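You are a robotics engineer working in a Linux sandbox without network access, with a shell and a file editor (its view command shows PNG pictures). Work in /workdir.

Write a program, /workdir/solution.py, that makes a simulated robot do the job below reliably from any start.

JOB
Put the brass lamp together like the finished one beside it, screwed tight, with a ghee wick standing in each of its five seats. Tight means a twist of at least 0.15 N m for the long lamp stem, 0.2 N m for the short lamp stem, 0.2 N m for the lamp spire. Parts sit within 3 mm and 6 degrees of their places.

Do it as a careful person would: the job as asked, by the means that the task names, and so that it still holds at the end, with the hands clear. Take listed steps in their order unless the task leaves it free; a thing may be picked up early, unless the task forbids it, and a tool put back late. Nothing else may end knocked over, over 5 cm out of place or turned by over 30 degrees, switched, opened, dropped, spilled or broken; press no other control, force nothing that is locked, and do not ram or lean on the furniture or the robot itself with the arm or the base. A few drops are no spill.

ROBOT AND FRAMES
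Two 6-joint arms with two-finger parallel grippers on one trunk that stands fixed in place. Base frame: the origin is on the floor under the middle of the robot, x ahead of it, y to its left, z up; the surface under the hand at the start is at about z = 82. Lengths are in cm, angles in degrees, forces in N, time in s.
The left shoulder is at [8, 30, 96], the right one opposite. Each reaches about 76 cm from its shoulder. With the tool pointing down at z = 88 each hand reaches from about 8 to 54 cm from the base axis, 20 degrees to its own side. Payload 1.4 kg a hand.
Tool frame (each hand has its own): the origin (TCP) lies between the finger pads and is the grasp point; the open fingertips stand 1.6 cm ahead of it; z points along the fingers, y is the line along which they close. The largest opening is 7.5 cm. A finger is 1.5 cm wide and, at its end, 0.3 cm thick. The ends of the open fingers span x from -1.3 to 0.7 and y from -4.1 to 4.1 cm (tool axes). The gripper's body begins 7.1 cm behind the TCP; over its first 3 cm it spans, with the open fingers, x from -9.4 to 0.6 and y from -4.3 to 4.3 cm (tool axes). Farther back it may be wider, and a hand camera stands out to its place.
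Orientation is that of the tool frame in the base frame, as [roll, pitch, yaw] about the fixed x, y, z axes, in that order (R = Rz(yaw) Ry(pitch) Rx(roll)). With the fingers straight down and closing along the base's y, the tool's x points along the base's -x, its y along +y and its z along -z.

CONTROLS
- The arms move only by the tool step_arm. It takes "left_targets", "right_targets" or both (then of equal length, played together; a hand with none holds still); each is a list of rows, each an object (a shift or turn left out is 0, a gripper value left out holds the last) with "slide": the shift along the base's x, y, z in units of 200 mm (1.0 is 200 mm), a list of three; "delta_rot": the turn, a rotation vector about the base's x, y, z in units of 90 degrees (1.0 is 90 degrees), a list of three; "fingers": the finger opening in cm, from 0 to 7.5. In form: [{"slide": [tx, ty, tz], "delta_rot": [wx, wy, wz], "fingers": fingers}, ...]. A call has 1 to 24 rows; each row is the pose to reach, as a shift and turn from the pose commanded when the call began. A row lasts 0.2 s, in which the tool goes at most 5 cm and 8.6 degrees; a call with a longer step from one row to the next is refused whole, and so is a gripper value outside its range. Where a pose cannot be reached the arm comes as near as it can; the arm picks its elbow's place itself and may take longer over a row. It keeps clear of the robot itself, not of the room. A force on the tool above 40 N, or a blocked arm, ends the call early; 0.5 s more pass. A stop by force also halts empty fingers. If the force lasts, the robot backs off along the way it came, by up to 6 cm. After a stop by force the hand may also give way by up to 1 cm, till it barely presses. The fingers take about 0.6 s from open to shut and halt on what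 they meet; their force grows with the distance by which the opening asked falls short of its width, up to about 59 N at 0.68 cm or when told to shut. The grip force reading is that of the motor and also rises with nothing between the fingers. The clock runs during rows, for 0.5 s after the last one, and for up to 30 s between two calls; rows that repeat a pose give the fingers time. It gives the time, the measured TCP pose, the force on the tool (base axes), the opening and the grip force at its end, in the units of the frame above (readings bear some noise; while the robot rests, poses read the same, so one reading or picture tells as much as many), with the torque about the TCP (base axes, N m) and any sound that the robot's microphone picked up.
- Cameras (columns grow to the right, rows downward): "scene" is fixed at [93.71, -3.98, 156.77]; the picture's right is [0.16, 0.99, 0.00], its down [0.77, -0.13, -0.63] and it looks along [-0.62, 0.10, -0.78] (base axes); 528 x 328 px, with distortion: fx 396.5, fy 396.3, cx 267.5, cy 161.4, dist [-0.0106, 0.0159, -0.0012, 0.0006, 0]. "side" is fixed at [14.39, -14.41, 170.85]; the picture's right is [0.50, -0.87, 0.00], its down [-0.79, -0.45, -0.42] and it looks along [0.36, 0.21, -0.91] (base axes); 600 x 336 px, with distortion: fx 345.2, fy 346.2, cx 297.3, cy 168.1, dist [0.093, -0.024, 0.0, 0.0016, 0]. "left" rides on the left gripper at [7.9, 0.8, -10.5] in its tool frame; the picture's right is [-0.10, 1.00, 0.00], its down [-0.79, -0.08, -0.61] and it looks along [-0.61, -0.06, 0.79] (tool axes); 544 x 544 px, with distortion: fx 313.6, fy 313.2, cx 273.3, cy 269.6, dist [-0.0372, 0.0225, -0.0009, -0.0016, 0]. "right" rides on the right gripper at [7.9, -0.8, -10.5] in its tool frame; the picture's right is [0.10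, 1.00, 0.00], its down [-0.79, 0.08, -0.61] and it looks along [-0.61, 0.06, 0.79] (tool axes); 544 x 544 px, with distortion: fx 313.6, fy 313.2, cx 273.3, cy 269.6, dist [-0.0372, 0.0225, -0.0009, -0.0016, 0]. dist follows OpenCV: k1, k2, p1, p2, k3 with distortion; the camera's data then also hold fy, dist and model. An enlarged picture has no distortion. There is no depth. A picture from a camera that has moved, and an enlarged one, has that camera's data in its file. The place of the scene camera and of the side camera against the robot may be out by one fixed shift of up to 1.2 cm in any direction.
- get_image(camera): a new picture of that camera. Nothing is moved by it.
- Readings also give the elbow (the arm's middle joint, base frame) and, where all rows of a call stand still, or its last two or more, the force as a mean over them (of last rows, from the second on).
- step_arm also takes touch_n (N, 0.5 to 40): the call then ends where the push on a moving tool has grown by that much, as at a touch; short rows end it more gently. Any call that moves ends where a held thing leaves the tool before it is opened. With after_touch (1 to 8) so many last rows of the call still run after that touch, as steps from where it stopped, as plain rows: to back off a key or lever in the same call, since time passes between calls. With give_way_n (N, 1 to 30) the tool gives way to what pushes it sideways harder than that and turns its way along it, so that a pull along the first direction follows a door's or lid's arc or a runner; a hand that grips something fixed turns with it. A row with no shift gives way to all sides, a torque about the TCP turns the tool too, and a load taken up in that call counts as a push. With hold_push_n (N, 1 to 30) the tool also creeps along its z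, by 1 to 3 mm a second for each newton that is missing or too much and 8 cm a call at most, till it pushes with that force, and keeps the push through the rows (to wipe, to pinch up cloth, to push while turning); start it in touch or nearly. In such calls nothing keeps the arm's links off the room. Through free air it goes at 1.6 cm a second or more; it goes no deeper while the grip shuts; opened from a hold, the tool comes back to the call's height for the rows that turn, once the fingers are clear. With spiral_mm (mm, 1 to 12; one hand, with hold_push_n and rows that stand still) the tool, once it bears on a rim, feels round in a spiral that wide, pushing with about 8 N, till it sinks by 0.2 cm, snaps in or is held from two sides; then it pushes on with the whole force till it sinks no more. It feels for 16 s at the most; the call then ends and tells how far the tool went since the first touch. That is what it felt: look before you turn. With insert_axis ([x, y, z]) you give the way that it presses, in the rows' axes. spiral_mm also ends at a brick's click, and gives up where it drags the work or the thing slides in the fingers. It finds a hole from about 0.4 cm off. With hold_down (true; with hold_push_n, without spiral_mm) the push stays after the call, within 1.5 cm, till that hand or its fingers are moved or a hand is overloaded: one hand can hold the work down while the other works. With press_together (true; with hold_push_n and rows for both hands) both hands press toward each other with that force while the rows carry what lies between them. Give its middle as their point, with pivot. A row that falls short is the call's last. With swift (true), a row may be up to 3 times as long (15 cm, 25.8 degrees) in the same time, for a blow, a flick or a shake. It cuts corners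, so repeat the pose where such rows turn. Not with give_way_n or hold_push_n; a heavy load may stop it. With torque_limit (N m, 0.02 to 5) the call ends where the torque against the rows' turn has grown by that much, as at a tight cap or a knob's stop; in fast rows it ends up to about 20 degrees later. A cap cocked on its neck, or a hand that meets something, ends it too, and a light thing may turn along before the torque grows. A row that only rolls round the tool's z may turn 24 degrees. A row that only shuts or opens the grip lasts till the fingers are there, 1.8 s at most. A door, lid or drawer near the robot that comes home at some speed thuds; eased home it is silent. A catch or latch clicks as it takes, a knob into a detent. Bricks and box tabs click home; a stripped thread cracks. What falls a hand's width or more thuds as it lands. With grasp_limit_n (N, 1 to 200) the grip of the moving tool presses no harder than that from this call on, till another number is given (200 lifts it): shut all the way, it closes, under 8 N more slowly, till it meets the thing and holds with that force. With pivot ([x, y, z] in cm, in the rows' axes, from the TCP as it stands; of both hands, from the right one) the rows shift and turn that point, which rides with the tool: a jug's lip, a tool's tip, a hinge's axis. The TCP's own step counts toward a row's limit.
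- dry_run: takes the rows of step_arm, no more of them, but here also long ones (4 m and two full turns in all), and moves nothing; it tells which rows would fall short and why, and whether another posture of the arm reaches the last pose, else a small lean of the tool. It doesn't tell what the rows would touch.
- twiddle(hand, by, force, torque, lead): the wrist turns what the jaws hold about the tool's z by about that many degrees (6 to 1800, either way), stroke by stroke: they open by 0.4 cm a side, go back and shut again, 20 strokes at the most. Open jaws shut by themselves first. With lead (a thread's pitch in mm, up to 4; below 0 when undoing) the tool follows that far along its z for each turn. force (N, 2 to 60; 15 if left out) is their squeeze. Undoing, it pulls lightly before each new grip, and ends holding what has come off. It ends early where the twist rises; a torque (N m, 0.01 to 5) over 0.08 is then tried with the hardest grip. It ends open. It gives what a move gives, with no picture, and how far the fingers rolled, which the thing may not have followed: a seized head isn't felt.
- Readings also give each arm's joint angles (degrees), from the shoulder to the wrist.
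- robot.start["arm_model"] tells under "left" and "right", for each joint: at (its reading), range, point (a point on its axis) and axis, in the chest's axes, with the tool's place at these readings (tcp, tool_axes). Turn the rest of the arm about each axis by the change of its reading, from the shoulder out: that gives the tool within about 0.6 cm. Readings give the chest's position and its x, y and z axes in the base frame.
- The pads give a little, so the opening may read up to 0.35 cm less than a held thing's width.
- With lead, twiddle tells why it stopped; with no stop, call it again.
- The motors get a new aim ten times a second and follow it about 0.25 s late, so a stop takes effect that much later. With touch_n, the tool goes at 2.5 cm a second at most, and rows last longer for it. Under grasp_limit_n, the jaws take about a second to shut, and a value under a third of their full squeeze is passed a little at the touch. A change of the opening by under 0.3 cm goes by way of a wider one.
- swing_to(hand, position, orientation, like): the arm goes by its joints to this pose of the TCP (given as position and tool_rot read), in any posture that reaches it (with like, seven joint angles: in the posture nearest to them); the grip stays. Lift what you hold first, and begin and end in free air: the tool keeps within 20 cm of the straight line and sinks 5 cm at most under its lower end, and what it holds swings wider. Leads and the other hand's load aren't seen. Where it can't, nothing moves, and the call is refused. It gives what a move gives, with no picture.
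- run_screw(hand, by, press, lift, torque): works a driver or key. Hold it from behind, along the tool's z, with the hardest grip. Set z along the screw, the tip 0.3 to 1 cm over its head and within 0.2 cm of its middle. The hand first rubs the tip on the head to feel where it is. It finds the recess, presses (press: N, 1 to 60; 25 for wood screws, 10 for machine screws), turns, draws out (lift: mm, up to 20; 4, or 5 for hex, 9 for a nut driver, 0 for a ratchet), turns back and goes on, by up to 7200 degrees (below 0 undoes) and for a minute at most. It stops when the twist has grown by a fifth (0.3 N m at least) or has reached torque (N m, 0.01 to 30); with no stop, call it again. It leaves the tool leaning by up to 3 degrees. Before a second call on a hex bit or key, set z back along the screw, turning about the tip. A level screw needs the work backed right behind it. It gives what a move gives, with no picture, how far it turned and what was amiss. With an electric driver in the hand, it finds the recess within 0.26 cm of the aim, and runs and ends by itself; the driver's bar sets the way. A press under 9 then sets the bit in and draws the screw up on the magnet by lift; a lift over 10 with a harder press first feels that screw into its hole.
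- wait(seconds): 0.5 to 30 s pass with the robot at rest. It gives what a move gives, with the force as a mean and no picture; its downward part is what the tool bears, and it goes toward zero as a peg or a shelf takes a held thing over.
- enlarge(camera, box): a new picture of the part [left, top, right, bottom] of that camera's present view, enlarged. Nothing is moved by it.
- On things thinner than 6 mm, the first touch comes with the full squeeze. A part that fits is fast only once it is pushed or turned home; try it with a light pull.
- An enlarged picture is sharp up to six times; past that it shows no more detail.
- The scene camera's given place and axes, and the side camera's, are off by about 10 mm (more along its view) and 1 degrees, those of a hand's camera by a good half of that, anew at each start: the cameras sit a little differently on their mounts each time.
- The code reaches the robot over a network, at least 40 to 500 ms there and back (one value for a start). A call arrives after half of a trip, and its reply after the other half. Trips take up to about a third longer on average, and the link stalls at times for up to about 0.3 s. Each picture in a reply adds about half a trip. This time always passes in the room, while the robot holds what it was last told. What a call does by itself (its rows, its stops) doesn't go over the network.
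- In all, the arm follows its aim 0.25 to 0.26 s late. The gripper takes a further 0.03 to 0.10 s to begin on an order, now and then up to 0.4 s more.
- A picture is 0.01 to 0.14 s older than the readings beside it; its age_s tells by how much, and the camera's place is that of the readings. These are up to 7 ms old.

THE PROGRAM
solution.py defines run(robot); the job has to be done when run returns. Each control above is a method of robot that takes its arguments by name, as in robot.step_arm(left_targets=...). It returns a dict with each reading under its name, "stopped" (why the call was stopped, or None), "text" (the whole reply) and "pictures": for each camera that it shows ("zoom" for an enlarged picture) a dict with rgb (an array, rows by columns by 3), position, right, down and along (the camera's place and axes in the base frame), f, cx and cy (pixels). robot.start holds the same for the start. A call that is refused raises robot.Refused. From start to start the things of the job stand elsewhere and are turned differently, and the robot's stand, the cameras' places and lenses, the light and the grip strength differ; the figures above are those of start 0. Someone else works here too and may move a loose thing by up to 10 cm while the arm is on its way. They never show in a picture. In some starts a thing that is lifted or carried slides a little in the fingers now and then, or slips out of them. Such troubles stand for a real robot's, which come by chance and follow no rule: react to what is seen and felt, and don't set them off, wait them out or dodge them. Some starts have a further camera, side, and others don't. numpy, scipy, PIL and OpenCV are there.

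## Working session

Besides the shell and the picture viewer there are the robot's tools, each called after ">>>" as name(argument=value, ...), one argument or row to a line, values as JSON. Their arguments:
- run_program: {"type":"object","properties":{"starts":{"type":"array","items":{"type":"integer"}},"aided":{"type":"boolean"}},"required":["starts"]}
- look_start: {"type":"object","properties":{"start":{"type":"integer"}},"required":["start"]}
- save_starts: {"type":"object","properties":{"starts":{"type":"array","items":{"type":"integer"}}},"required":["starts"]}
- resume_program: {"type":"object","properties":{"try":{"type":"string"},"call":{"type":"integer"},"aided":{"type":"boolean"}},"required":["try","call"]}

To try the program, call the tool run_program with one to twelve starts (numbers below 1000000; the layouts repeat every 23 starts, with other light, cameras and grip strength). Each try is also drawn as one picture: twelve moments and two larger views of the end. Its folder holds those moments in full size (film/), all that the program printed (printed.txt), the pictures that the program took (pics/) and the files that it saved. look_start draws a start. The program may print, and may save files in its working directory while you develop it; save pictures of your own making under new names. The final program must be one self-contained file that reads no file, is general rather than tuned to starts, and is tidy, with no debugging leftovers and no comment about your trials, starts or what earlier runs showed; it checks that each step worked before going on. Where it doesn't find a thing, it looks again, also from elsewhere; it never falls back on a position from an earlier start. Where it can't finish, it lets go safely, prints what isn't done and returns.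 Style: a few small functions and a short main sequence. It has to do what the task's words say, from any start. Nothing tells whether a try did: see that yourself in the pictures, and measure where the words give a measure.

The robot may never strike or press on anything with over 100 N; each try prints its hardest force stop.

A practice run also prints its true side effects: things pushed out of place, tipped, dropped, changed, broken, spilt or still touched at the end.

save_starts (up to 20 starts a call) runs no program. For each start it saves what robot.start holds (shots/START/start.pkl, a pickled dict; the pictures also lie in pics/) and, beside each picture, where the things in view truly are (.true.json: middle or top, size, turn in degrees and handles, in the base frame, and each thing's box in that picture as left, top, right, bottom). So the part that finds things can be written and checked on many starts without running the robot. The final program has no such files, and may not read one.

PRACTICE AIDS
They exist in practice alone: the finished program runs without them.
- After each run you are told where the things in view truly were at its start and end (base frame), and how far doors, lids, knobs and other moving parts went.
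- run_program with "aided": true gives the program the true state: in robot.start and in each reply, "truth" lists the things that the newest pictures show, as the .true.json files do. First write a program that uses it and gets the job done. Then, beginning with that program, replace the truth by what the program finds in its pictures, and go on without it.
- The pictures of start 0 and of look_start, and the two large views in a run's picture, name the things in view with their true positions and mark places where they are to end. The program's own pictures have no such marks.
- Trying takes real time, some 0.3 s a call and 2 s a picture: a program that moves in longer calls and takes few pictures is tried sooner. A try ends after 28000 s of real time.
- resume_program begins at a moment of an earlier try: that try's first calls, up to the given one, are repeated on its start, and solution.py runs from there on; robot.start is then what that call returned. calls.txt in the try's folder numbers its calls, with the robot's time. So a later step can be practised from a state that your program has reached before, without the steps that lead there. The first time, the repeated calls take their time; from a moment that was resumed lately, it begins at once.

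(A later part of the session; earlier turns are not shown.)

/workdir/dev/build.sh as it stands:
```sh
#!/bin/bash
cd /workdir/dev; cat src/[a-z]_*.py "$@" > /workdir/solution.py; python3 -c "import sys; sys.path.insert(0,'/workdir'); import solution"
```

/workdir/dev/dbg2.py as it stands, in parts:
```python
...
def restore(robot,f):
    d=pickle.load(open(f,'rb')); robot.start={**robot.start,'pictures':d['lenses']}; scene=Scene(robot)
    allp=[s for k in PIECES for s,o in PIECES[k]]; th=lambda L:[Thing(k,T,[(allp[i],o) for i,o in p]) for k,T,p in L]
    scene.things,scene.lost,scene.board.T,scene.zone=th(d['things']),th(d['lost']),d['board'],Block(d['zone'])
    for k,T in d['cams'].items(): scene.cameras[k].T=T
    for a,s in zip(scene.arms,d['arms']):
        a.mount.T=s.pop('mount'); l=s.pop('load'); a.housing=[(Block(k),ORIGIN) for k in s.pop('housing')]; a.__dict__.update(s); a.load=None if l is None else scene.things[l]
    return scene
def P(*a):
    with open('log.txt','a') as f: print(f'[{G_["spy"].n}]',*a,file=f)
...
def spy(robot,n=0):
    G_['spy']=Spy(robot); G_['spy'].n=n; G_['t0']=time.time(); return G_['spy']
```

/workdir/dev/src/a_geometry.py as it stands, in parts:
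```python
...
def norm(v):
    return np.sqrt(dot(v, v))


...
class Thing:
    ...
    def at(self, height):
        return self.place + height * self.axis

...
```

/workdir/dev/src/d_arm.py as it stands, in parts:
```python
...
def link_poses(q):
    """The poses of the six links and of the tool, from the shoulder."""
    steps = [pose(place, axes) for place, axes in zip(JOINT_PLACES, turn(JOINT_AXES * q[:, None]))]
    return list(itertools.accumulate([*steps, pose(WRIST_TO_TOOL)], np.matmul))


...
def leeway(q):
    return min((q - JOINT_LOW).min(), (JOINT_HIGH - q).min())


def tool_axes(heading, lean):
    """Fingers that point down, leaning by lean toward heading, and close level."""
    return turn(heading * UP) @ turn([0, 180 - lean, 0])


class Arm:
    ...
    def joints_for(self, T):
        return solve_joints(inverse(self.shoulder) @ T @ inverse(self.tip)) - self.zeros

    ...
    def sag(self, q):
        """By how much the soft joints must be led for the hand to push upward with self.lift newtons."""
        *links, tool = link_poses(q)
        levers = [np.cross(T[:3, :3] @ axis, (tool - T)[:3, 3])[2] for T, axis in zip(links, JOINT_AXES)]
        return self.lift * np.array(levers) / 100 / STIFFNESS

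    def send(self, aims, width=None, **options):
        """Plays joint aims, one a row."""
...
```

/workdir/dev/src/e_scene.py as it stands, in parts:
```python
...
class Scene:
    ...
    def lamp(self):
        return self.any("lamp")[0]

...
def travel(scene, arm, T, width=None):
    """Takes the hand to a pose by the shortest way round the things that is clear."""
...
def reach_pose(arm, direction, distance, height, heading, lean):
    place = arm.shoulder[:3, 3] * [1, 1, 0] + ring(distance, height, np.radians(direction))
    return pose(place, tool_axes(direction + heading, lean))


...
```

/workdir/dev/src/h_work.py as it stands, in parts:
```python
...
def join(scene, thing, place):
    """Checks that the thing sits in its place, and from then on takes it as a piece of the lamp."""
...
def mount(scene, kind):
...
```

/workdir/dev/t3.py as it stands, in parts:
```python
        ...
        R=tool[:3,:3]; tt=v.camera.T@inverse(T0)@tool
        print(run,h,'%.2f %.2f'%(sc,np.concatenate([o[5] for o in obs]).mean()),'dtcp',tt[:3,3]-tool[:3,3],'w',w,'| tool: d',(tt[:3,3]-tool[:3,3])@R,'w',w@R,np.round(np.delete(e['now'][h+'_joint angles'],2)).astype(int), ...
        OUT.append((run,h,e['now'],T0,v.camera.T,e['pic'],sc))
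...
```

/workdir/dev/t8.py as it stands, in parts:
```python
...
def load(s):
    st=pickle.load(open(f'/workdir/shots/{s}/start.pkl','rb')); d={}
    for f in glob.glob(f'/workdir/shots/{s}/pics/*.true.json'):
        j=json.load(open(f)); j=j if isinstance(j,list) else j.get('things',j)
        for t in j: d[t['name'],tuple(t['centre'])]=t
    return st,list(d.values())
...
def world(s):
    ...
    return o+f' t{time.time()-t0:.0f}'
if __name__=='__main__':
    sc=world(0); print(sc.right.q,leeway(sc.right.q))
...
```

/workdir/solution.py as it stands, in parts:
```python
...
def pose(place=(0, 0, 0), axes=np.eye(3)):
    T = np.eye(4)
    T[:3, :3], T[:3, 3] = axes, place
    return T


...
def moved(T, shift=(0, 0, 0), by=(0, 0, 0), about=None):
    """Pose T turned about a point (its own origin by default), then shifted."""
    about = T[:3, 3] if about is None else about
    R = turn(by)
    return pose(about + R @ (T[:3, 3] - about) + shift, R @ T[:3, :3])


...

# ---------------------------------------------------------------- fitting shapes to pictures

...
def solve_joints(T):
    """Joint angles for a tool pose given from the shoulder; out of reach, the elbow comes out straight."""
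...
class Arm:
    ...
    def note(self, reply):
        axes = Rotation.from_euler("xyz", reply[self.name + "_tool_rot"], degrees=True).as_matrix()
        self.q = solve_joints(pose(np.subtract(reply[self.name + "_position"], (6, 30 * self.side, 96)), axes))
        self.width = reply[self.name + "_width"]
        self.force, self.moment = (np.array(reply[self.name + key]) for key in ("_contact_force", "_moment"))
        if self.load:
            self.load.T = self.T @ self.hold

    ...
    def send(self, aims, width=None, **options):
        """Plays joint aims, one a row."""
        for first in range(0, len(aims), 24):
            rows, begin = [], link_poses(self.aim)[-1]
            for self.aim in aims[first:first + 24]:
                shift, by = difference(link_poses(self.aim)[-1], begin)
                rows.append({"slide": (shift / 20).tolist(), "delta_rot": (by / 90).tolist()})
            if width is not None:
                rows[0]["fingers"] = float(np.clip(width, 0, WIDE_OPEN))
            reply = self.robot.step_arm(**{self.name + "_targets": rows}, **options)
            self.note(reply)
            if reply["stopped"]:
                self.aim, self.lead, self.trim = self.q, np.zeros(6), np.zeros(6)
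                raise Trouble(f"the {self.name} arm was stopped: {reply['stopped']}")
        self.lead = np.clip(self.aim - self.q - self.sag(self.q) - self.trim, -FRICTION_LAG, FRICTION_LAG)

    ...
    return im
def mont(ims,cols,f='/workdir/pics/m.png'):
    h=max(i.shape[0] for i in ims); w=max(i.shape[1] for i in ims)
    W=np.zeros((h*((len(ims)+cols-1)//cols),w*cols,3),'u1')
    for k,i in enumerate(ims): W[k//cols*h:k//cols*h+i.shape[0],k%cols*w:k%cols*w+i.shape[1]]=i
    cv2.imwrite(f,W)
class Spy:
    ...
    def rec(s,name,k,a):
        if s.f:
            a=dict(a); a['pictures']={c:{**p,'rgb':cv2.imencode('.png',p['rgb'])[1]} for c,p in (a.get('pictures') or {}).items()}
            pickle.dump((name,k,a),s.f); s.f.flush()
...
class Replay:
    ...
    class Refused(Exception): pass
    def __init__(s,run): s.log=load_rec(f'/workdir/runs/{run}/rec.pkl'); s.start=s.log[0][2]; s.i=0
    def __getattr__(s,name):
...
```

```bash
cd /workdir/dev; cat > t10.py <<'EOF'
import sys; sys.path.insert(0,'/workdir')
from solution import *
def traj(run,name='left'):
    log=[]; f=open(f'/workdir/runs/{run}/rec.pkl','rb')
    while 1:
        try: n,k,a=pickle.load(f); a.pop('pictures'); log.append((n,k,a))
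        except EOFError: break
    side=1 if name=='left' else -1
    def T(a): return pose(np.subtract(a[name+'_position'],(6,30*side,96)),Rotation.from_euler('xyz',a[name+'_tool_rot'],degrees=True).as_matrix())
    C=T(log[0][2]); q=solve_joints(C); out=[]
    for i,(n,k,a) in enumerate(log):
        if n=='step_arm' and name+'_targets' in k:
            rows=k[name+'_targets']; A=[solve_joints(moved(C,np.array(r['slide'])*20,np.array(r['delta_rot'])*90)) for r in rows]
            r=rows[-1]; a0=solve_joints(C); C=moved(C,np.array(r['slide'])*20,np.array(r['delta_rot'])*90); q1=solve_joints(T(a))
            out.append(dict(i=i,rows=len(rows),a0=a0,aim=A[-1],A=A,q0=q,q=q1,F=np.array(a[name+'_contact_force']),w=a[name+'_width'],fing='fingers' in rows[0],J=np.array(a[name+'_joint angles']))); q=q1
            if a['stopped']: C=T(a)
    return out
if __name__=='__main__':
    for d in traj(sys.argv[1]):
        if int(sys.argv[2])<=d['i']<=int(sys.argv[3]): print(d['i'],d['rows'],'da',d['aim']-d['a0'],'dq',d['q']-d['q0'],'a-q',d['aim']-d['q'],d['F'])
    print(d['q'])
EOF
python3 t10.py 014_start20 41 125 | sed 's/  */ /g'
```

```text
41 17 da [-77.05 35.38 -20.82 -44.97 28.22 -75.6 ] dq [-76.46 35.24 -20.96 -44.64 27.3 -74.5 ] a-q [ 0. 0.23 -0.23 0.03 0.29 -0.23] [ 1.8 -2.5 2.3]
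43 6 da [ 0.38 7.89 5.11 -12.12 -0.69 -0.13] dq [ 0.04 7.6 4.46 -11.86 -0.06 -0.05] a-q [ 0.35 0.52 0.42 -0.22 -0.33 -0.32] [-0.5 -0.2 1.2]
45 3 da [ 0.22 6.39 -0.25 -6.53 -0.17 -0.04] dq [ 0.47 6.52 0.11 -6.42 -0.11 -0.27] a-q [ 0.09 0.39 0.07 -0.33 -0.39 -0.09] [-2.8 3.2 0.3]
47 1 da [-0.41 2.18 -0.04 -2.07 0.14 0.42] dq [-0.12 1.9 -0.03 -2.17 0.03 0.23] a-q [-0.2 0.67 0.05 -0.22 -0.28 0.1 ] [-2.2 3.8 1.3]
48 1 da [-0.19 -0.02 -0.01 0.43 0.1 0. ] dq [-0.14 -0.03 0.08 0.15 -0.03 0.05] a-q [-0.24 0.68 -0.04 0.06 -0.15 0.05] [-1.5 0.5 0.9]
49 2 da [0. 0. 0. 0. 0. 0.] dq [-0.01 0.03 -0.06 -0.07 -0.26 0.07] a-q [-0.24 0.64 0.02 0.13 0.1 -0.02] [-1.6 2.9 2. ]
50 6 da [ 0.1 -4.22 -3.7 2.05 -0.02 0.02] dq [-0.03 -1.15 -2.14 3.89 -0.01 -0.1 ] a-q [-0.11 -2.43 -1.54 -1.7 0.09 0.1 ] [-2.7 3.4 -6.2]
51 15 da [48.72 -3.95 -0.25 4.97 0.33 -0.3 ] dq [48.76 -3.73 -1.8 6.02 0.63 -0.02] a-q [-0.15 -2.64 0.01 -2.75 -0.21 -0.18] [ 3.8 -0.7 -4.1]
55 6 da [-2.05 1.56 0.67 -1.25 5.2 1.15] dq [-2.07 0.14 0.69 -1.27 4.44 0.52] a-q [-0.13 -1.22 -0.02 -2.73 0.55 0.45] [ 0.9 0.8 -1.2]
58 1 da [-0.03 0.91 -1.48 1.23 0.27 0.14] dq [-0.08 0.1 -0.03 0.32 0.3 0.03] a-q [-0.09 -0.41 -1.47 -1.81 0.52 0.56] [-5.6 0.2 -4.2]
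61 1 da [-0.02 0.75 -0.27 0.07 0.14 0.05] dq [-0.07 1.07 -0.32 0.11 0.15 0.3 ] a-q [-0.04 -0.73 -1.42 -1.85 0.51 0.31] [-9.4 0.8 -4.3]
64 4 da [ 0.34 1.03 2.21 -2.71 -1. -0.17] dq [ 0.26 0.33 0.78 -2.41 -0.24 0.11] a-q [ 0.03 -0.03 0.01 -2.15 -0.25 0.04] [ 1.8 -0.4 3.2]
67 4 da [ 0.17 -1.61 -1.21 1.96 -0.25 -0.03] dq [ 0.12 -0.11 -0.12 0.44 -0.21 0.02] a-q [ 0.08 -1.53 -1.09 -0.62 -0.3 -0.02] [-4.7 -0.3 -5.2]
70 1 da [ 0.08 -0.56 -0.22 1.46 -0.14 -0.01] dq [ 0.04 -0.1 -0.09 1.31 -0.17 -0.11] a-q [ 0.12 -2. -1.22 -0.48 -0.27 0.08] [-2.9 -0.1 -6.3]
73 1 da [ 0.02 -0.42 -0.3 0.22 0.01 0.02] dq [-0.05 -0.22 -0.32 0.73 0.08 0.05] a-q [ 0.18 -2.2 -1.2 -0.99 -0.34 0.06] [ 3.8 -1.2 -5.8]
76 1 da [-0.03 -0.23 -0.03 -0.62 0.26 0.01] dq [-0.03 -0.25 0.1 0.24 0.12 -0.03] a-q [ 0.18 -2.19 -1.33 -1.86 -0.21 0.09] [ 8.9 -0.1 -3.8]
79 1 da [-0.09 -0.06 -0.13 -0.61 0.38 0.01] dq [ 0.04 0.03 -0.09 -0.14 -0.03 0.03] a-q [ 0.06 -2.28 -1.37 -2.33 0.2 0.07] [ 2.1 0.3 -5.7]
82 1 da [-0.09 -0.05 0.25 -0.73 0.18 0. ] dq [-0.19 -0.13 0.04 -0.8 0.06 -0.01] a-q [ 0.16 -2.2 -1.15 -2.25 0.32 0.08] [ 9.6 0.3 -3.3]
85 3 da [-0.04 -0.12 1.09 0.9 0.06 -0. ] dq [ 0.11 -0.32 0.81 0.31 0.02 0.03] a-q [ 0.01 -2.01 -0.87 -1.65 0.36 0.05] [ 8.6 -0.5 -3. ]
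88 2 da [-0.1 1.19 -1.42 -0.24 0.06 -0.06] dq [-0.11 0.11 -0.16 0.05 0. -0.01] a-q [ 0.01 -0.92 -2.13 -1.94 0.41 0. ] [-6.4 0.8 -5.1]
91 1 da [-0.02 0.5 -0.94 0.13 -0.05 -0.06] dq [ 0.13 0.14 -1.67 0.33 -0.06 -0.01] a-q [-0.13 -0.57 -1.4 -2.14 0.42 -0.05] [-11.4 0.1 -6.2]
95 1 da [-0.18 -1.22 1.7 -1.14 0.32 0.01] dq [-0.17 -0.17 0.86 -1. 0.02 0.1 ] a-q [-0.14 -1.62 -0.57 -2.27 0.72 -0.15] [ 9.7 0.8 -2.9]
98 2 da [-0.03 1.32 -0.91 1.06 -0.03 -0.05] dq [-0.03 0.27 0.07 0.67 0.17 -0.17] a-q [-0.14 -0.56 -1.55 -1.88 0.53 -0.03] [-4.8 1.2 -2.4]
101 4 da [-0.04 1.01 2.32 -2.69 -0.04 -0.09] dq [ 0.04 0.44 1.86 -2.51 -0.03 0.03] a-q [-0.22 0. -1.1 -2.06 0.52 -0.14] [ 0.4 -0.4 -2.4]
104 2 da [ 0.06 0.5 1.05 2.04 -0.41 -0.1 ] dq [ 0.07 0.09 0.08 0.09 -0.15 -0.52] a-q [-0.23 0.41 -0.13 -0.1 0.26 0.28] [-4.9 1.6 -0.3]
105 1 da [0. 0. 0. 0. 0. 0.] dq [ 0.05 0.07 -0.08 0.12 -0.07 -0.04] a-q [-0.28 0.34 -0.05 -0.22 0.33 0.31] [-5. 1.2 -0.7]
106 18 da [ -0.53 -14.48 -9.05 22.85 0.36 -0.9 ] dq [ -0.72 -13.17 -8.57 22.05 0.17 -0.1 ] a-q [-0.09 -0.97 -0.53 0.58 0.52 -0.49] [ 1. 1.4 -2.7]
107 10 da [ -8.28 24.83 -38.89 38.37 25.48 -66. ] dq [ -8.11 23.07 -38.75 38.59 25.28 -66.01] a-q [-0.26 0.8 -0.66 0.36 0.72 -0.48] [-12.8 4.7 -6.3]
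109 6 da [ 2.63 -0.86 17.72 -17.94 -0.1 1.62] dq [ 2.05 -0.61 16.13 -16.85 0.23 0.84] a-q [ 0.32 0.55 0.93 -0.72 0.39 0.3 ] [-2.2 -0.8 0.5]
111 4 da [ 2.14 1.78 7.07 -9.78 -0.61 2.11] dq [ 2.26 0.98 8.34 -10.44 0.04 2.2 ] a-q [ 0.19 1.34 -0.34 -0.05 -0.26 0.21] [ 1.9 -0.7 2.5]
113 2 da [ 0.66 1.4 1.91 -3.5 -0.86 1.57] dq [ 0.5 1.83 1.14 -2.42 -0.55 1.3 ] a-q [ 0.35 0.92 0.43 -1.13 -0.57 0.48] [ 3. -1.4 3.2]
114 3 da [-0.16 -1.84 -1.16 0.37 -0.06 -0.05] dq [-0.01 -0.02 -0.69 -0.09 -0.18 0.21] a-q [ 0.2 -0.9 -0.04 -0.67 -0.45 0.22] [ 6.2 -0.9 0.4]
115 1 da [-0. -0. 1. 0. 0. -0.03] dq [ 0.03 -0.16 0.3 -0.2 -0.14 0.06] a-q [ 0.17 -0.74 0.66 -0.47 -0.31 0.14] [ 8.6 -2.3 0.9]
117 1 da [ 0.07 -0.12 -0.06 0.11 -0.09 -0.6 ] dq [ 0.07 0.03 0.01 0.04 -0.19 -0.14] a-q [ 0.17 -0.89 0.58 -0.4 -0.21 -0.32] [ 2.5 -0.1 0.1]
118 1 da [ 0.01 -0.39 0.08 -0.05 0.31 -0.07] dq [ 0.06 -0.42 0.39 -0.31 0.05 0.04] a-q [ 0.11 -0.85 0.28 -0.14 0.05 -0.43] [ 9.9 -2.7 0.1]
119 2 da [0. 0. 0. 0. 0. 0.] dq [-0.06 -0.22 0.26 -0.19 -0.09 -0.15] a-q [ 0.17 -0.63 0.01 0.06 0.14 -0.28] [ 4.7 -0.9 0. ]
120 24 da [ 10.15 1.57 1.29 -2.6 -56.71 117.34] dq [ 10.32 -0.32 0.64 -1.86 -55.06 117.26] a-q [-0. 1.26 0.66 -0.68 -1.51 -0.2 ] [-2.3 0.1 1.7]
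121 4 da [ 0.22 1.71 -3.1 3.98 -1.45 5.71] dq [ 0.29 1.34 -2.31 3.34 -1.37 5.83] a-q [-0.07 1.63 -0.13 -0.04 -1.59 -0.32] [-8.6 -0.5 0.9]
122 2 da [ 0. -1.13 -0.37 -0.31 1.27 0.07] dq [-0.12 -0.03 -0.08 0.11 0.01 0.15] a-q [ 0.05 0.53 -0.42 -0.46 -0.33 -0.4 ] [1.8 1.2 0.6]
123 1 da [0. 0. 0. 0. 0. 0.] dq [ 0.01 0.04 -0.02 -0.01 -0. 0.01] a-q [ 0.03 0.5 -0.4 -0.44 -0.32 -0.42] [-4.1 -0.1 0.2]
124 22 da [ -9.84 -2.1 3.37 -1.72 56.99 -122.11] dq [ -9.65 -2.43 3.61 -2.38 56.18 -122.1 ] a-q [-0.15 0.83 -0.64 0.22 0.49 -0.43] [-7.3 2.2 -2. ]
[-31.07 46.12 43.72 71.11 -25.32 50.25]
```

```bash
cd /workdir/dev; sed -n 48,56p ../runs/014_start20/calls.txt | cut -c1-100; cat > exp6.py <<'EOF'

def run(robot):
    robot=spy(robot,50); scene=restore(robot,'/workdir/runs/014_start20/state50.pkl'); a=scene.left
    travel(scene,a,pose(scene.lamp.at(14),tool_axes(-2,36)))
    q0=a.q.copy(); base=q0+a.sag(q0)
    def go(d,rows=1):
        a.send(list(np.linspace(a.aim,base+d*np.array([.5,1,-1,1,.6,.6]),rows+1)[1:])); P('%.2f'%d,a.q-q0,a.aim-a.q-a.sag(q0),a.force,a.moment)
    for d in [*np.arange(0,2.1,.2),2,2,*np.arange(1.8,-2.1,-.2),-2,*np.arange(-1.8,1,.2)]: go(d)
    for d in [2,3,1,0,-1,-3,0,1.5]: go(d)
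    for d in [2,3,1,0,-1,-3,0,1.5]: go(d,6)
EOF
./build.sh dbg.py dbg2.py exp6.py
```

```text
48 91.3 s step_arm
49 92.5 s step_arm
50 94.3 s step_arm
51 98.0 s step_arm
52 98.1 s get_image
53 98.2 s enlarge
54 98.4 s enlarge
55 101.8 s step_arm
56 101.8 s get_image
```

>>> resume_program(
  try="014_start20",
  call=50,
)

```text
start 20: the program ran to its end; ended at 156 s after 65 calls; force stops 0; side effects: nl low is still touched; picture: runs/015_start20/film.png
truly, at the start (base frame, cm): lamp foot middle [53.3, 29.6, 84.2], turned 20.0 degrees; lamp collar middle [47.5, -4.0, 83.6], turned -90.0 degrees; oil dish middle [50.9, 7.8, 84.2], turned -70.0 degrees; ghee wick middle [36.1, 22.9, 83.6], turned 84.0 degrees; ghee wick middle [36.8, 15.7, 84.5], turned 116.0 degrees; ghee wick middle [29.8, 1.9, 83.6], turned 87.0 degrees; ghee wick middle [35.4, 0.3, 84.5], turned -93.0 degrees; ghee wick middle [37.5, -12.5, 83.6], turned 50.0 degrees; long lamp stem middle [37.4, -6.8, 87.7], turned -149.0 degrees; short lamp stem middle [30.1, 17.2, 86.3], turned 50.0 degrees; lamp spire middle [39.1, 34.3, 85.5], turned 92.0 degrees; onion middle [48.0, -43.0, 85.9], turned -90.0 degrees; ginger root middle [41.0, -49.0, 83.4], turned -10.0 degrees; garlic bulb middle [51.0, -50.0, 84.6], turned -50.0 degrees; lamp board middle [46.5, 4.0, 82.4], turned -90.0 degrees; finished brass lamp middle [48.7, 55.6, 95.1], turned -84.0 degrees
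truly, at the end (base frame, cm): lamp foot middle [53.3, 29.6, 84.2], turned 20.0 degrees; lamp collar middle [47.5, -4.0, 83.6], turned -90.0 degrees; oil dish middle [50.9, 7.8, 84.2], turned -70.0 degrees; ghee wick middle [36.1, 22.9, 83.6], turned 84.0 degrees; ghee wick middle [36.8, 15.7, 84.5], turned 116.0 degrees; ghee wick middle [29.8, 1.9, 83.6], turned 87.0 degrees; ghee wick middle [35.4, 0.3, 84.5], turned -93.0 degrees; ghee wick middle [37.5, -12.5, 83.6], turned 50.0 degrees; long lamp stem middle [53.4, 30.4, 97.3], turned -104.0 degrees; short lamp stem middle [30.1, 17.2, 86.3], turned 50.0 degrees; lamp spire middle [39.1, 34.3, 85.5], turned 92.0 degrees; lighter button middle [76.7, 31.8, 91.6], slid to -0.0 (shut 0.0, open 1.4); right burner knob middle [71.6, 15.9, 87.3], turned to 0.0 degrees (shut 0.0, open 180.0); left burner knob middle [71.6, 47.0, 87.3], turned to 0.0 degrees (shut 0.0, open 180.0); finished brass lamp middle [48.7, 55.6, 95.1], turned -84.0 degrees; ginger root middle [41.0, -49.0, 83.4], turned -10.0 degrees
truly, parts that move: right burner knob turns from 0 (shut) to 180 (open) degrees: 0 at the start, 0 to 0 on the way, 0 at the end; lighter button slides from 0 (shut) to 14 (open) mm: -0 at the start, -0 to -0 on the way, -0 at the end; left burner knob turns from 0 (shut) to 180 (open) degrees: 0 at the start, 0 to 0 on the way, 0 at the end
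```

```bash
cd /workdir/runs; cat 015*/log.txt | sed 's/  */ /g'
```

```text
[52] 0.00 [ 0.03 0.17 -0.14 0.07 0.14 -0.06] [-0.03 -0.17 0.14 -0.07 -0.14 0.06] [-0.5 -0.9 -3.5] [-0.01 0.05 -0.01]
[53] 0.20 [ 0.01 0.18 -0.16 0.17 0.25 -0.07] [ 0.09 0.02 -0.04 0.03 -0.13 0.19] [-3.6 0.2 -5.5] [-0.05 -0.02 0.01]
[54] 0.40 [ 0.1 0.16 -0.12 0.16 0.21 -0. ] [ 0.1 0.24 -0.28 0.24 0.03 0.24] [-2.1 0.2 -3.7] [-0.01 0.02 0.03]
[55] 0.60 [ 0.16 0.16 -0.22 0.45 0.32 0.14] [ 0.14 0.44 -0.38 0.15 0.04 0.22] [-7. 0.6 -6.3] [-0.06 -0.08 0.02]
[56] 0.80 [ 0.2 0.16 -0.24 0.47 0.3 0.18] [ 0.2 0.64 -0.56 0.33 0.18 0.3 ] [-3.5 -0.6 -4.1] [-0.05 0.01 -0.01]
[57] 1.00 [ 0.26 0.19 -0.21 0.4 0.26 0.39] [ 0.24 0.81 -0.79 0.6 0.34 0.21] [-3. -1.2 -4.3] [-0.05 -0.01 0.05]
[58] 1.20 [ 0.39 0.32 -0.37 0.53 0.35 0.42] [ 0.21 0.88 -0.83 0.67 0.37 0.3 ] [-3.3 0. -3.7] [-0.04 0.01 0. ]
[59] 1.40 [ 0.51 0.7 -0.65 1.01 0.7 0.53] [ 0.19 0.7 -0.75 0.39 0.14 0.31] [-10.3 -0.6 -7.3] [ 0.03 -0.02 0.09]
[60] 1.60 [ 0.61 0.64 -0.62 1.03 0.81 0.53] [ 0.19 0.96 -0.98 0.57 0.15 0.43] [-5.5 -0.7 -5.9] [-0.05 -0.04 0.06]
[61] 1.80 [ 0.71 0.87 -0.69 1.07 0.96 0.63] [ 0.19 0.93 -1.11 0.73 0.12 0.45] [-0.2 1.3 -3. ] [-0.09 0.08 0.01]
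[62] 2.00 [ 0.69 1.18 -1.1 1.55 1.23 0.71] [ 0.31 0.82 -0.9 0.45 -0.03 0.49] [-7.7 0.4 -5.3] [-0.03 -0.04 0.02]
[63] 2.00 [ 0.69 1.2 -1.15 1.58 1.23 0.71] [ 0.31 0.8 -0.85 0.42 -0.03 0.49] [-6.3 -0.8 -5.1] [ 0. -0.05 0.01]
[64] 2.00 [ 0.7 1.11 -0.99 1.41 1.22 0.71] [ 0.3 0.89 -1.01 0.59 -0.02 0.49] [-5.6 0.2 -6.4] [-0.04 -0.03 0.02]
[65] 1.80 [ 0.7 1.07 -0.96 1.33 1.12 0.7 ] [ 0.2 0.73 -0.84 0.47 -0.04 0.38] [ 0.3 -0.1 -3.3] [-0.02 0.04 -0.02]
[66] 1.60 [ 0.67 1.23 -1.16 1.47 1.09 0.77] [ 0.13 0.37 -0.44 0.13 -0.13 0.19] [-4.7 0.4 -5.8] [ 0.02 -0.06 -0.04]
[67] 1.40 [ 0.58 1.09 -0.99 1.13 1.12 0.68] [ 0.12 0.31 -0.41 0.27 -0.28 0.16] [-3.7 -0.2 -4.4] [ 0. 0.01 -0.04]
[68] 1.20 [ 0.59 1.11 -1.04 1.17 1.11 0.69] [ 0.01 0.09 -0.16 0.03 -0.39 0.03] [-0.2 0.8 -3.6] [0.01 0. 0.01]
[69] 1.00 [ 0.52 1.07 -1.05 1.24 0.85 0.63] [-0.02 -0.07 0.05 -0.24 -0.25 -0.03] [ 4.6 0.9 -2.8] [ 0.02 0.1 -0.05]
[70] 0.80 [ 0.61 1.05 -1.02 1.23 0.7 0.71] [-0.21 -0.25 0.22 -0.43 -0.22 -0.23] [ 3.8 -0.8 -3.7] [0.02 0. 0.03]
[71] 0.60 [ 0.44 1.08 -1. 0.98 0.79 0.56] [-0.14 -0.48 0.4 -0.38 -0.43 -0.2 ] [ 3.4 1.1 -3.7] [ 0.04 0.03 -0.02]
[72] 0.40 [ 0.34 1.03 -0.79 0.83 0.59 0.56] [-0.14 -0.63 0.39 -0.43 -0.35 -0.32] [ 6.3 1.3 -2. ] [0.07 0.03 0.04]
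[73] 0.20 [ 0.22 0.96 -0.42 0.54 0.46 0.29] [-0.12 -0.76 0.22 -0.34 -0.34 -0.17] [-1.1 -0.2 -6.5] [ 0.04 -0.08 0.12]
[74] 0.00 [ 0.18 0.94 -0.41 0.46 0.18 0.25] [-0.18 -0.94 0.41 -0.46 -0.18 -0.25] [ 7.1 -0.3 -2.6] [0.08 0.05 0.05]
[75] -0.20 [ 0.11 0.83 -0.25 0.31 0.31 0.2 ] [-0.21 -1.03 0.45 -0.51 -0.43 -0.32] [ 4.9 0. -2.6] [ 0.04 -0.01 0.02]
[76] -0.40 [-0.12 0.82 -0.31 0.38 0.33 0.17] [-0.08 -1.22 0.71 -0.78 -0.57 -0.41] [ 4.1 0.4 -3.2] [ 0.06 -0.04 -0.05]
[77] -0.60 [-0.16 0.17 0.14 -0.32 0.23 -0.05] [-0.14 -0.77 0.46 -0.28 -0.59 -0.31] [ 7.1 0.3 -2.5] [ 0.07 0.09 -0.05]
[78] -0.80 [-0.29 -0.14 0.56 -0.42 0. -0.16] [-0.11 -0.66 0.24 -0.38 -0.48 -0.32] [10.7 -0.6 -2. ] [0.08 0.09 0.06]
[79] -1.00 [-0.4 0.01 0.43 -0.33 0.07 -0.25] [-0.1 -1.01 0.57 -0.67 -0.67 -0.35] [ 5.8 0.3 -2.3] [0. 0.03 0.04]
[80] -1.20 [-0.51 -0.4 0.98 -0.87 -0.38 -0.34] [-0.09 -0.8 0.22 -0.33 -0.34 -0.38] [-1.7 0.1 -4.6] [ 0.03 0. -0.1 ]
[81] -1.40 [-0.51 -0.49 1.04 -0.93 -0.43 -0.43] [-0.19 -0.91 0.36 -0.47 -0.41 -0.41] [ 3.7 0.9 -4.3] [ 0.01 -0.01 -0.04]
[82] -1.60 [-0.59 -0.51 1.11 -0.98 -0.42 -0.58] [-0.21 -1.09 0.49 -0.62 -0.54 -0.38] [ 2.3 1. -4.2] [ 0.03 0.02 -0.01]
[83] -1.80 [-0.57 -0.7 1.11 -1.09 -0.77 -0.81] [-0.33 -1.1 0.69 -0.71 -0.31 -0.27] [ 2.4 0.5 -4.4] [0.02 0.04 0.09]
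[84] -2.00 [-0.76 -0.91 1.24 -1.21 -0.73 -0.89] [-0.24 -1.09 0.76 -0.79 -0.47 -0.31] [ 5.5 0.6 -5.4] [ 0.02 -0.03 -0.04]
[85] -2.00 [-0.77 -0.93 1.29 -1.24 -0.72 -0.9 ] [-0.23 -1.07 0.71 -0.76 -0.48 -0.3 ] [ 5.3 0.2 -3.6] [ 0.04 0.01 -0.03]
[86] -1.80 [-0.74 -0.91 1.28 -1.25 -0.73 -0.88] [-0.16 -0.89 0.52 -0.55 -0.35 -0.2 ] [ 3.8 0.4 -2.6] [0.08 0.02 0.01]
[87] -1.60 [-0.74 -0.98 1.36 -1.26 -0.68 -0.96] [-0.06 -0.62 0.24 -0.34 -0.28 0. ] [ 5.8 1.2 -2.8] [ 0. 0.04 -0.02]
[88] -1.40 [-0.65 -0.85 1.18 -1.11 -0.73 -0.88] [-0.05 -0.55 0.22 -0.29 -0.11 0.04] [ 2.8 -0.1 -2.9] [ 0.06 0.03 -0.02]
[89] -1.20 [-0.61 -0.88 1.23 -0.73 -0.64 -0.85] [ 0.01 -0.32 -0.03 -0.47 -0.08 0.13] [-2.4 0.9 -5.4] [-0.01 -0.03 -0.03]
[90] -1.00 [-0.49 -0.87 1.16 -0.67 -0.76 -0.83] [-0.01 -0.13 -0.16 -0.33 0.16 0.23] [ 0.7 1. -3.6] [0.02 0.06 0.04]
[91] -0.80 [-0.53 -0.87 1.15 -0.66 -0.53 -0.86] [ 0.13 0.07 -0.35 -0.14 0.05 0.38] [-0.2 -0.3 -5.5] [-0.03 0.02 -0.01]
[92] -0.60 [-0.46 -0.83 1.16 -0.71 -0.33 -0.72] [ 0.16 0.23 -0.56 0.11 -0.03 0.36] [ 0.3 0.1 -4.4] [-0.04 -0.01 0.05]
[93] -0.40 [-0.46 -0.8 1.14 -0.72 -0.33 -0.72] [ 0.26 0.4 -0.74 0.32 0.09 0.48] [-2.5 0.1 -4.6] [-0.07 0. 0.04]
[94] -0.20 [-0.39 -0.77 0.99 -0.5 -0.37 -0.66] [ 0.29 0.57 -0.79 0.3 0.25 0.54] [-4.4 -1. -5.2] [-0.11 -0.02 0.01]
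[95] -0.00 [-0.29 -0.73 0.57 -0.03 -0.23 -0.41] [ 0.29 0.73 -0.57 0.03 0.23 0.41] [-5.3 -0.9 -6.2] [-0.05 -0.03 0.04]
[96] 0.20 [-0.11 -0.67 0.45 0.04 -0.29 -0.18] [ 0.21 0.87 -0.65 0.16 0.41 0.3 ] [ 0.6 -1.2 -3.4] [-0.05 0.03 0.02]
[97] 0.40 [-0.09 -0.55 0.44 0.02 -0.21 0.01] [ 0.29 0.95 -0.84 0.38 0.45 0.23] [-7.8 -0.7 -6.1] [-0.01 -0.08 0.05]
[98] 0.60 [ 0.01 -0.38 0.19 0.19 0.09 0.01] [ 0.29 0.98 -0.79 0.41 0.27 0.35] [-3.4 -0.3 -4.2] [-0.08 -0.01 0. ]
[99] 0.80 [ 0.15 -0.17 -0.08 0.63 0.27 0.38] [ 0.25 0.97 -0.72 0.17 0.21 0.1 ] [-10.6 0.3 -7.2] [-0.05 -0.12 0.01]
[100] 2.00 [ 0.82 0.9 -1.07 1.52 0.85 0.8 ] [ 0.18 1.1 -0.93 0.48 0.35 0.4 ] [-1.7 -0.6 -4.1] [-0.05 0. 0. ]
[101] 3.00 [ 1.26 1.97 -1.94 2.34 1.66 1.38] [ 0.24 1.03 -1.06 0.66 0.14 0.42] [-6.2 0.2 -6. ] [-0.02 -0.05 0.02]
[102] 1.00 [ 0.87 1.82 -1.63 1.24 0.92 1.02] [-0.37 -0.82 0.63 -0.24 -0.32 -0.42] [ 7.3 0. -3.2] [ 0.05 0.06 -0.05]
[103] 0.00 [ 0.14 1.29 -0.88 0.76 0.75 0.48] [-0.14 -1.29 0.88 -0.76 -0.75 -0.48] [ 5. 0. -4.7] [ 0.04 0. -0.05]
[104] -1.00 [-0.33 0.04 0.17 -0.3 -0.08 -0.19] [-0.17 -1.04 0.83 -0.7 -0.52 -0.41] [ 5.7 0.9 -2.1] [ 0.07 0.07 -0.03]
[105] -3.00 [-1.39 -1.85 2.1 -2.12 -1.13 -1.33] [-0.11 -1.15 0.9 -0.88 -0.67 -0.47] [ 6. 0.2 -2.8] [0.14 0.07 0.02]
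[106] 0.00 [-0.12 -0.92 0.94 -0.5 -0.5 -0.03] [ 0.12 0.92 -0.94 0.5 0.5 0.03] [-9.8 -1.2 -7. ] [-0.07 -0.04 0.04]
[107] 1.50 [ 0.52 0.36 -0.27 0.87 0.63 0.8 ] [ 0.23 1.14 -1.23 0.63 0.27 0.1 ] [-7.3 0.5 -5.6] [-0.08 -0.05 0.03]
[108] 2.00 [ 0.94 1.54 -1.98 2.08 0.69 1.09] [ 0.06 0.46 -0.02 -0.08 0.51 0.11] [-6.3 -0.6 -5.9] [ 0. -0.07 0.05]
[109] 3.00 [ 1.37 2.28 -2.42 2.54 1.25 1.56] [ 0.13 0.72 -0.58 0.46 0.55 0.24] [-6. 0.2 -4.5] [-0.02 -0.03 0.04]
[110] 1.00 [ 0.68 1.99 -1.61 1.35 1.19 0.78] [-0.18 -0.99 0.61 -0.35 -0.59 -0.18] [ 4.9 0.3 -3.3] [0.08 0.02 0.01]
[111] 0.00 [ 0.12 1.48 -0.99 0.89 0.47 0.3 ] [-0.12 -1.48 0.99 -0.89 -0.47 -0.3 ] [ 5.1 0.1 -4.1] [ 0.06 0.03 -0.05]
[112] -1.00 [-0.26 0.01 0.44 -0.44 -0.17 -0.05] [-0.24 -1.01 0.56 -0.56 -0.43 -0.55] [ 7. 0.7 -3.6] [ 0.08 0.06 -0.03]
[113] -3.00 [-1.28 -1.88 2.38 -2.17 -1.24 -1.32] [-0.22 -1.12 0.62 -0.83 -0.56 -0.48] [ 3.3 -0.3 -4. ] [ 0.08 0.05 -0.01]
[114] 0.00 [-0.41 -1.23 1.18 -0.64 -0.29 -0.35] [ 0.41 1.23 -1.18 0.64 0.29 0.35] [-7.8 -0.1 -5.9] [-0.07 -0.02 0.02]
[115] 1.50 [ 0.63 0.42 -0.59 0.95 0.37 0.71] [ 0.12 1.08 -0.91 0.55 0.53 0.19] [-2.5 -0.2 -3.9] [-0.06 -0.03 0.03]
```

```bash
cd /workdir/runs/014_start20; python3 -c "
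import cv2,numpy as np
a=cv2.imread('look0267.jpg'); b=cv2.imread('look0272.jpg'); print(a.shape,b.shape)
b=cv2.resize(b,None,fx=a.shape[1]/b.shape[1],fy=a.shape[1]/b.shape[1]); cv2.imwrite('/workdir/pics/m.png',np.vstack([a,b]))"
```

```text
(544, 1088, 3) (1088, 1966, 3)
```

View /workdir/pics/m.png

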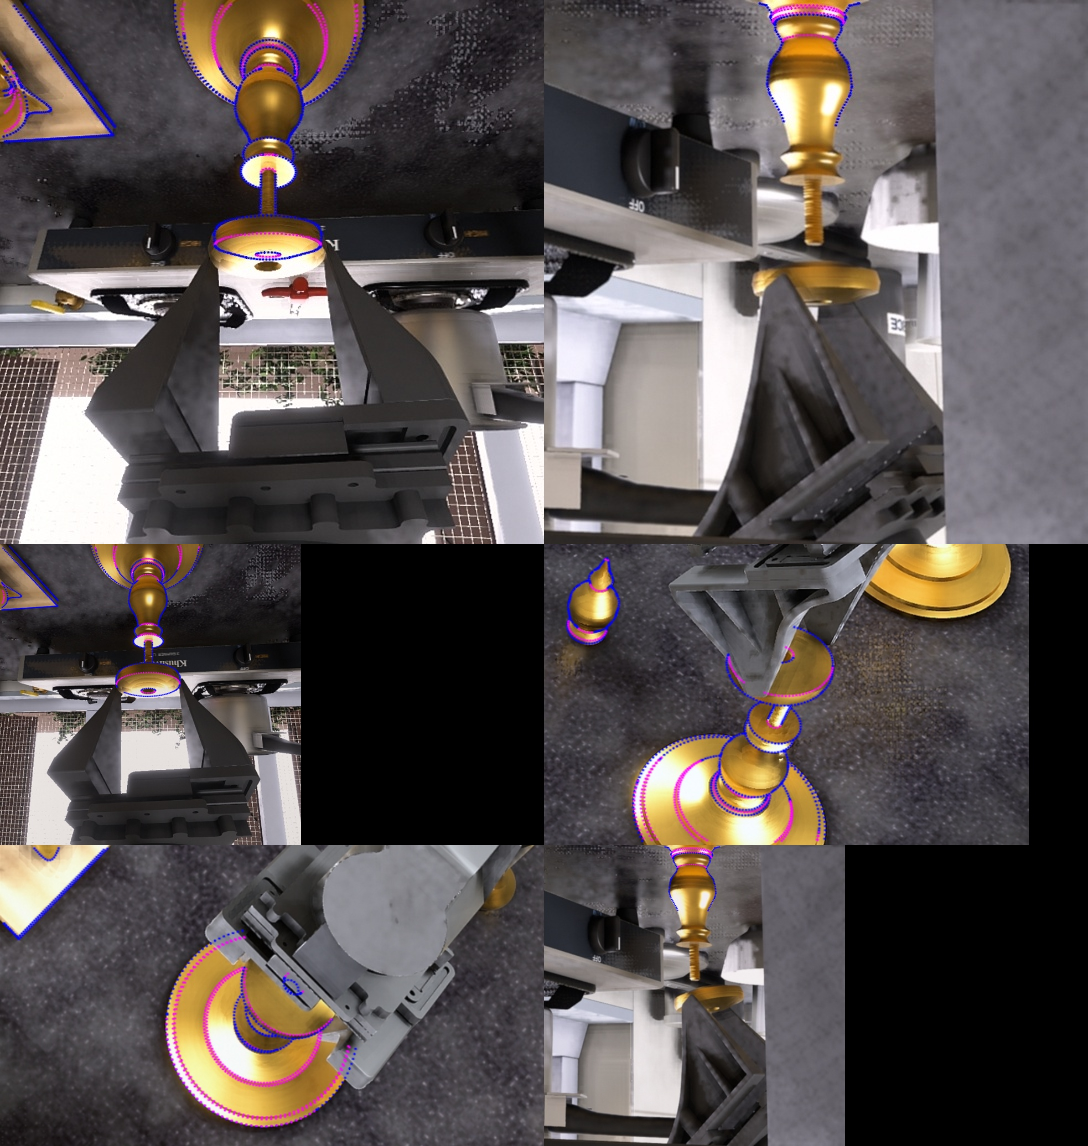

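```bash
cd /workdir/dev; cat > t11.py <<'EOF'
from t10 import *
import glob
def data(run,name):
    D=[d for d in traj(run,name) if d['w']>5.5 or (d['w']>4.5 and not 5.1<d['w']<5.4)]
    out=[]
    for j in range(6):
        rows=[]
        for d in D:
            A=np.array([d['a0'],*d['A']])[:,j]; s=np.sign(A[-1]-A[-2]); k=len(A)-1
            while k>0 and np.sign(A[k]-A[k-1])==s: k-=1
            if s and abs(A[-1]-A[k])>3:
                L=link_poses(d['q']); r=lambda T:norm(T[:2,3]); rows.append((s,(d['aim']-d['q'])[j],r(L[4])-r(L[min(j,3)]),abs(A[-1]-A[-2]),r(L[-1])-r(L[min(j,3)])))
        out.append(np.array(rows))
    return out
for run,name in [('014_start20','left'),('009_start14','left')]+[(r.split('/')[-1],n) for r in sorted(glob.glob('/workdir/runs/013*'))[:7] for n in('left','right')]:
    o=''
    for R in data(run,name):
        if len(R)<3: o+=' | -'; continue
        X=np.c_[np.ones(len(R)),R[:,0]]; c=np.linalg.lstsq(X,R[:,1],rcond=None)[0]; o+=' | %5.2f %.2f s%.2f'%(*c,np.std(X@c-R[:,1]))
    print(run[-2:],name[0],o)
for j,R in enumerate(data('014_start20','left')):
    if j in(1,2,3): print(j+1,' '.join('%+d:%.2f@%.0f,v%.1f'%tuple(r[[0,1,4,3]]) for r in R[np.argsort(R[:,0]*100+R[:,4])]))
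EOF
python3 t11.py; cat > t12.py <<'EOF'
from t8 import *
sc=world(0); a=sc.right; res=[]
for d in range(-20,31,10):
  for r in (20,24,28):
    for z in (100,104,108):
      for lean in (50,60,70):
        T=reach_pose(a,d,r,z,58-d,lean); q=a.joints_for(T); res.append((round(leeway(q)),d,r,z,lean,T[:3,3],(T@a.mount.T)[:3,3]))
for r in sorted(res,key=lambda r:-r[0])[:70:4]: print(r)
EOF
python3 t12.py
```

```text
20 l  |  0.08 0.23 s0.21 |  0.01 0.69 s0.31 | -0.06 0.62 s0.35 |  0.08 0.38 s0.34 | -0.09 0.57 s0.16 |  0.05 0.42 s0.24
14 l  | -0.13 0.15 s0.11 |  0.24 0.42 s0.29 | -0.11 0.63 s0.29 | -0.00 0.47 s0.32 |  0.10 0.52 s0.10 | -0.07 0.27 s0.19
24 l  | -0.04 0.13 s0.20 |  0.14 0.36 s0.14 | -0.37 0.55 s0.28 |  0.17 0.33 s0.10 |  0.18 0.55 s0.16 | -0.13 0.44 s0.14
24 r  | -0.18 0.30 s0.18 | -0.06 0.47 s0.15 |  0.23 0.70 s0.14 | -0.21 0.47 s0.16 |  0.11 0.45 s0.08 | -0.14 0.60 s0.26
26 l  |  0.08 0.25 s0.12 |  0.11 0.56 s0.10 | -0.07 0.70 s0.11 | -0.08 0.59 s0.12 | -0.03 0.40 s0.13 |  0.04 0.22 s0.06
26 r  | -0.14 0.25 s0.12 |  0.19 0.49 s0.09 | -0.15 0.71 s0.12 | -0.04 0.48 s0.07 |  0.04 0.50 s0.14 |  0.01 0.41 s0.16
27 l  | -0.00 0.17 s0.19 |  0.14 0.59 s0.27 | -0.30 0.63 s0.24 | -0.03 0.37 s0.18 |  0.08 0.52 s0.10 | -0.30 0.46 s0.21
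27 r  | -0.15 0.47 s0.18 |  0.08 0.36 s0.09 | -0.07 0.55 s0.15 | -0.00 0.47 s0.11 |  0.16 0.59 s0.17 | -0.09 0.30 s0.14
28 l  | - | - | - | - | - | -
28 r  | - | - | - | - | - | -
29 l  |  0.15 0.27 s0.20 |  0.00 0.30 s0.33 |  0.20 0.46 s0.24 | -0.21 0.61 s0.25 | -0.02 0.36 s0.15 |  0.03 0.39 s0.21
29 r  | -0.16 0.43 s0.17 | -0.15 0.42 s0.12 |  0.11 0.58 s0.27 |  0.15 0.17 s0.14 |  0.11 0.48 s0.14 | -0.24 0.35 s0.29
32 l  |  0.11 0.15 s0.10 | -0.02 0.50 s0.29 | -0.10 0.54 s0.23 | -0.02 0.37 s0.20 | -0.02 0.55 s0.16 |  0.03 0.35 s0.05
32 r  |  0.20 0.35 s0.20 |  0.11 0.48 s0.26 | -0.22 0.66 s0.20 |  0.06 0.43 s0.06 | -0.18 0.18 s0.10 |  0.17 0.27 s0.12
35 l  |  0.03 0.31 s0.22 | -0.02 0.34 s0.08 |  0.13 0.67 s0.24 | -0.34 0.76 s0.14 |  0.05 0.44 s0.12 |  0.02 0.38 s0.14
35 r  |  0.12 0.42 s0.18 |  0.07 0.36 s0.07 | -0.12 0.40 s0.28 |  0.19 0.34 s0.11 |  0.05 0.42 s0.12 | -0.08 0.36 s0.22
2 -1:-0.62@18,v2.4 -1:-0.45@19,v4.3 -1:-0.44@22,v0.4 -1:-0.72@24,v1.7 -1:-0.97@41,v0.5 -1:-0.83@46,v0.8 +1:0.09@17,v0.9 +1:0.41@22,v2.9 +1:0.24@25,v3.4 +1:0.23@42,v2.1 +1:0.80@43,v2.5 +1:0.68@44,v1.8 +1:0.52@45,v1.7 +1:0.83@45,v1.6 +1:0.63@45,v1.9 +1:1.04@45,v1.8 +1:0.59@45,v1.7 +1:1.04@45,v1.7 +1:0.31@45,v1.9 +1:0.62@45,v1.8 +1:0.90@46,v2.0 +1:1.03@46,v2.0 +1:0.62@46,v2.0 +1:1.05@46,v2.0 +1:0.39@46,v2.2 +1:1.46@49,v0.5 +1:0.96@50,v0.9 +1:0.92@51,v1.1
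3 -1:-0.37@12,v1.4 -1:-1.09@17,v3.6 -1:-0.83@21,v2.6 -1:-0.47@24,v3.6 -1:-0.66@27,v3.9 -1:-0.93@28,v3.3 -1:-0.32@28,v3.4 -1:-0.16@28,v3.5 -1:-0.40@28,v3.1 -1:-0.41@28,v3.7 -1:-1.06@28,v3.3 -1:-0.64@28,v2.9 -1:-0.45@28,v3.2 -1:-1.20@28,v3.1 -1:-1.09@29,v3.7 -1:-1.14@29,v3.6 -1:-0.92@29,v3.7 -1:-0.64@30,v3.5 -1:-0.53@35,v0.8 -1:-0.23@35,v1.2 +1:0.48@13,v1.1 +1:0.74@13,v3.9 +1:0.68@14,v3.0 +1:1.07@28,v3.8 +1:0.93@28,v2.5 +1:1.22@28,v3.9 +1:-0.34@28,v1.5 +1:0.32@28,v3.5 +1:0.51@31,v0.5 +1:0.41@31,v1.1 +1:0.32@31,v1.5 +1:0.42@34,v0.6
4 -1:-1.13@3,v1.4 -1:-0.72@3,v3.1 -1:-0.05@3,v2.3 -1:-0.53@5,v1.3 -1:-0.45@6,v1.6 -1:-0.25@6,v1.9 -1:0.52@6,v1.1 -1:-0.26@7,v2.0 -1:-0.33@10,v2.0 -1:-0.22@10,v2.2 -1:0.03@10,v2.6 -1:-0.21@13,v6.3 +1:0.42@-4,v3.0 +1:0.43@-1,v1.7 +1:0.35@1,v4.0 +1:0.43@2,v0.7 +1:0.36@3,v3.8 +1:0.05@3,v4.5 +1:-0.26@3,v4.5 +1:0.53@3,v4.4 +1:0.20@4,v4.6 +1:0.26@4,v4.3 +1:0.22@4,v4.1 +1:0.54@4,v4.6 +1:0.74@4,v4.3 +1:0.32@4,v4.3 +1:0.58@4,v4.6 +1:0.90@4,v4.3 +1:1.05@4,v4.6 +1:1.04@5,v5.7 +1:0.56@5,v3.5 +1:0.58@9,v1.4
(47, 30, 28, 108, 60, array([ 30.25, -16.  , 108.  ]), array([ 23.91, -27.46, 106.35]))
(41, 30, 28, 104, 60, array([ 30.25, -16.  , 104.  ]), array([ 23.91, -27.46, 102.35]))
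(39, 20, 28, 108, 60, array([ 32.31, -20.42, 108.  ]), array([ 25.97, -31.89, 106.35]))
(38, 20, 28, 104, 50, array([ 32.31, -20.42, 104.  ]), array([ 25.92, -31.96, 104.65]))
(36, 20, 24, 104, 60, array([ 28.55, -21.79, 104.  ]), array([ 22.21, -33.25, 102.35]))
(34, 20, 24, 100, 60, array([ 28.55, -21.79, 100.  ]), array([ 22.21, -33.25,  98.35]))
(32, 30, 28, 100, 60, array([ 30.25, -16.  , 100.  ]), array([ 23.91, -27.46,  98.35]))
(31, 30, 28, 104, 70, array([ 30.25, -16.  , 104.  ]), array([ 24.16, -27.05, 100.11]))
(29, 0, 28, 100, 60, array([ 34., -30., 100.]), array([ 27.66, -41.46,  98.35]))
(29, 20, 28, 104, 70, array([ 32.31, -20.42, 104.  ]), array([ 26.22, -31.48, 100.11]))
(29, 30, 20, 104, 50, array([ 23.32, -20.  , 104.  ]), array([ 16.93, -31.54, 104.65]))
(27, 30, 20, 108, 60, array([ 23.32, -20.  , 108.  ]), array([ 16.98, -31.46, 106.35]))
(25, 10, 24, 104, 60, array([ 29.64, -25.83, 104.  ]), array([ 23.29, -37.3 , 102.35]))
(23, 20, 20, 104, 60, array([ 24.79, -23.16, 104.  ]), array([ 18.45, -34.62, 102.35]))
(22, 20, 20, 104, 50, array([ 24.79, -23.16, 104.  ]), array([ 18.4 , -34.7 , 104.65]))
(21, 10, 20, 100, 50, array([ 25.7 , -26.53, 100.  ]), array([ 19.31, -38.06, 100.65]))
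(21, 30, 24, 100, 70, array([ 26.78, -18.  , 100.  ]), array([ 20.7 , -29.05,  96.11]))
(19, 10, 24, 100, 70, array([ 29.64, -25.83, 100.  ]), array([ 23.55, -36.88,  96.11]))
```

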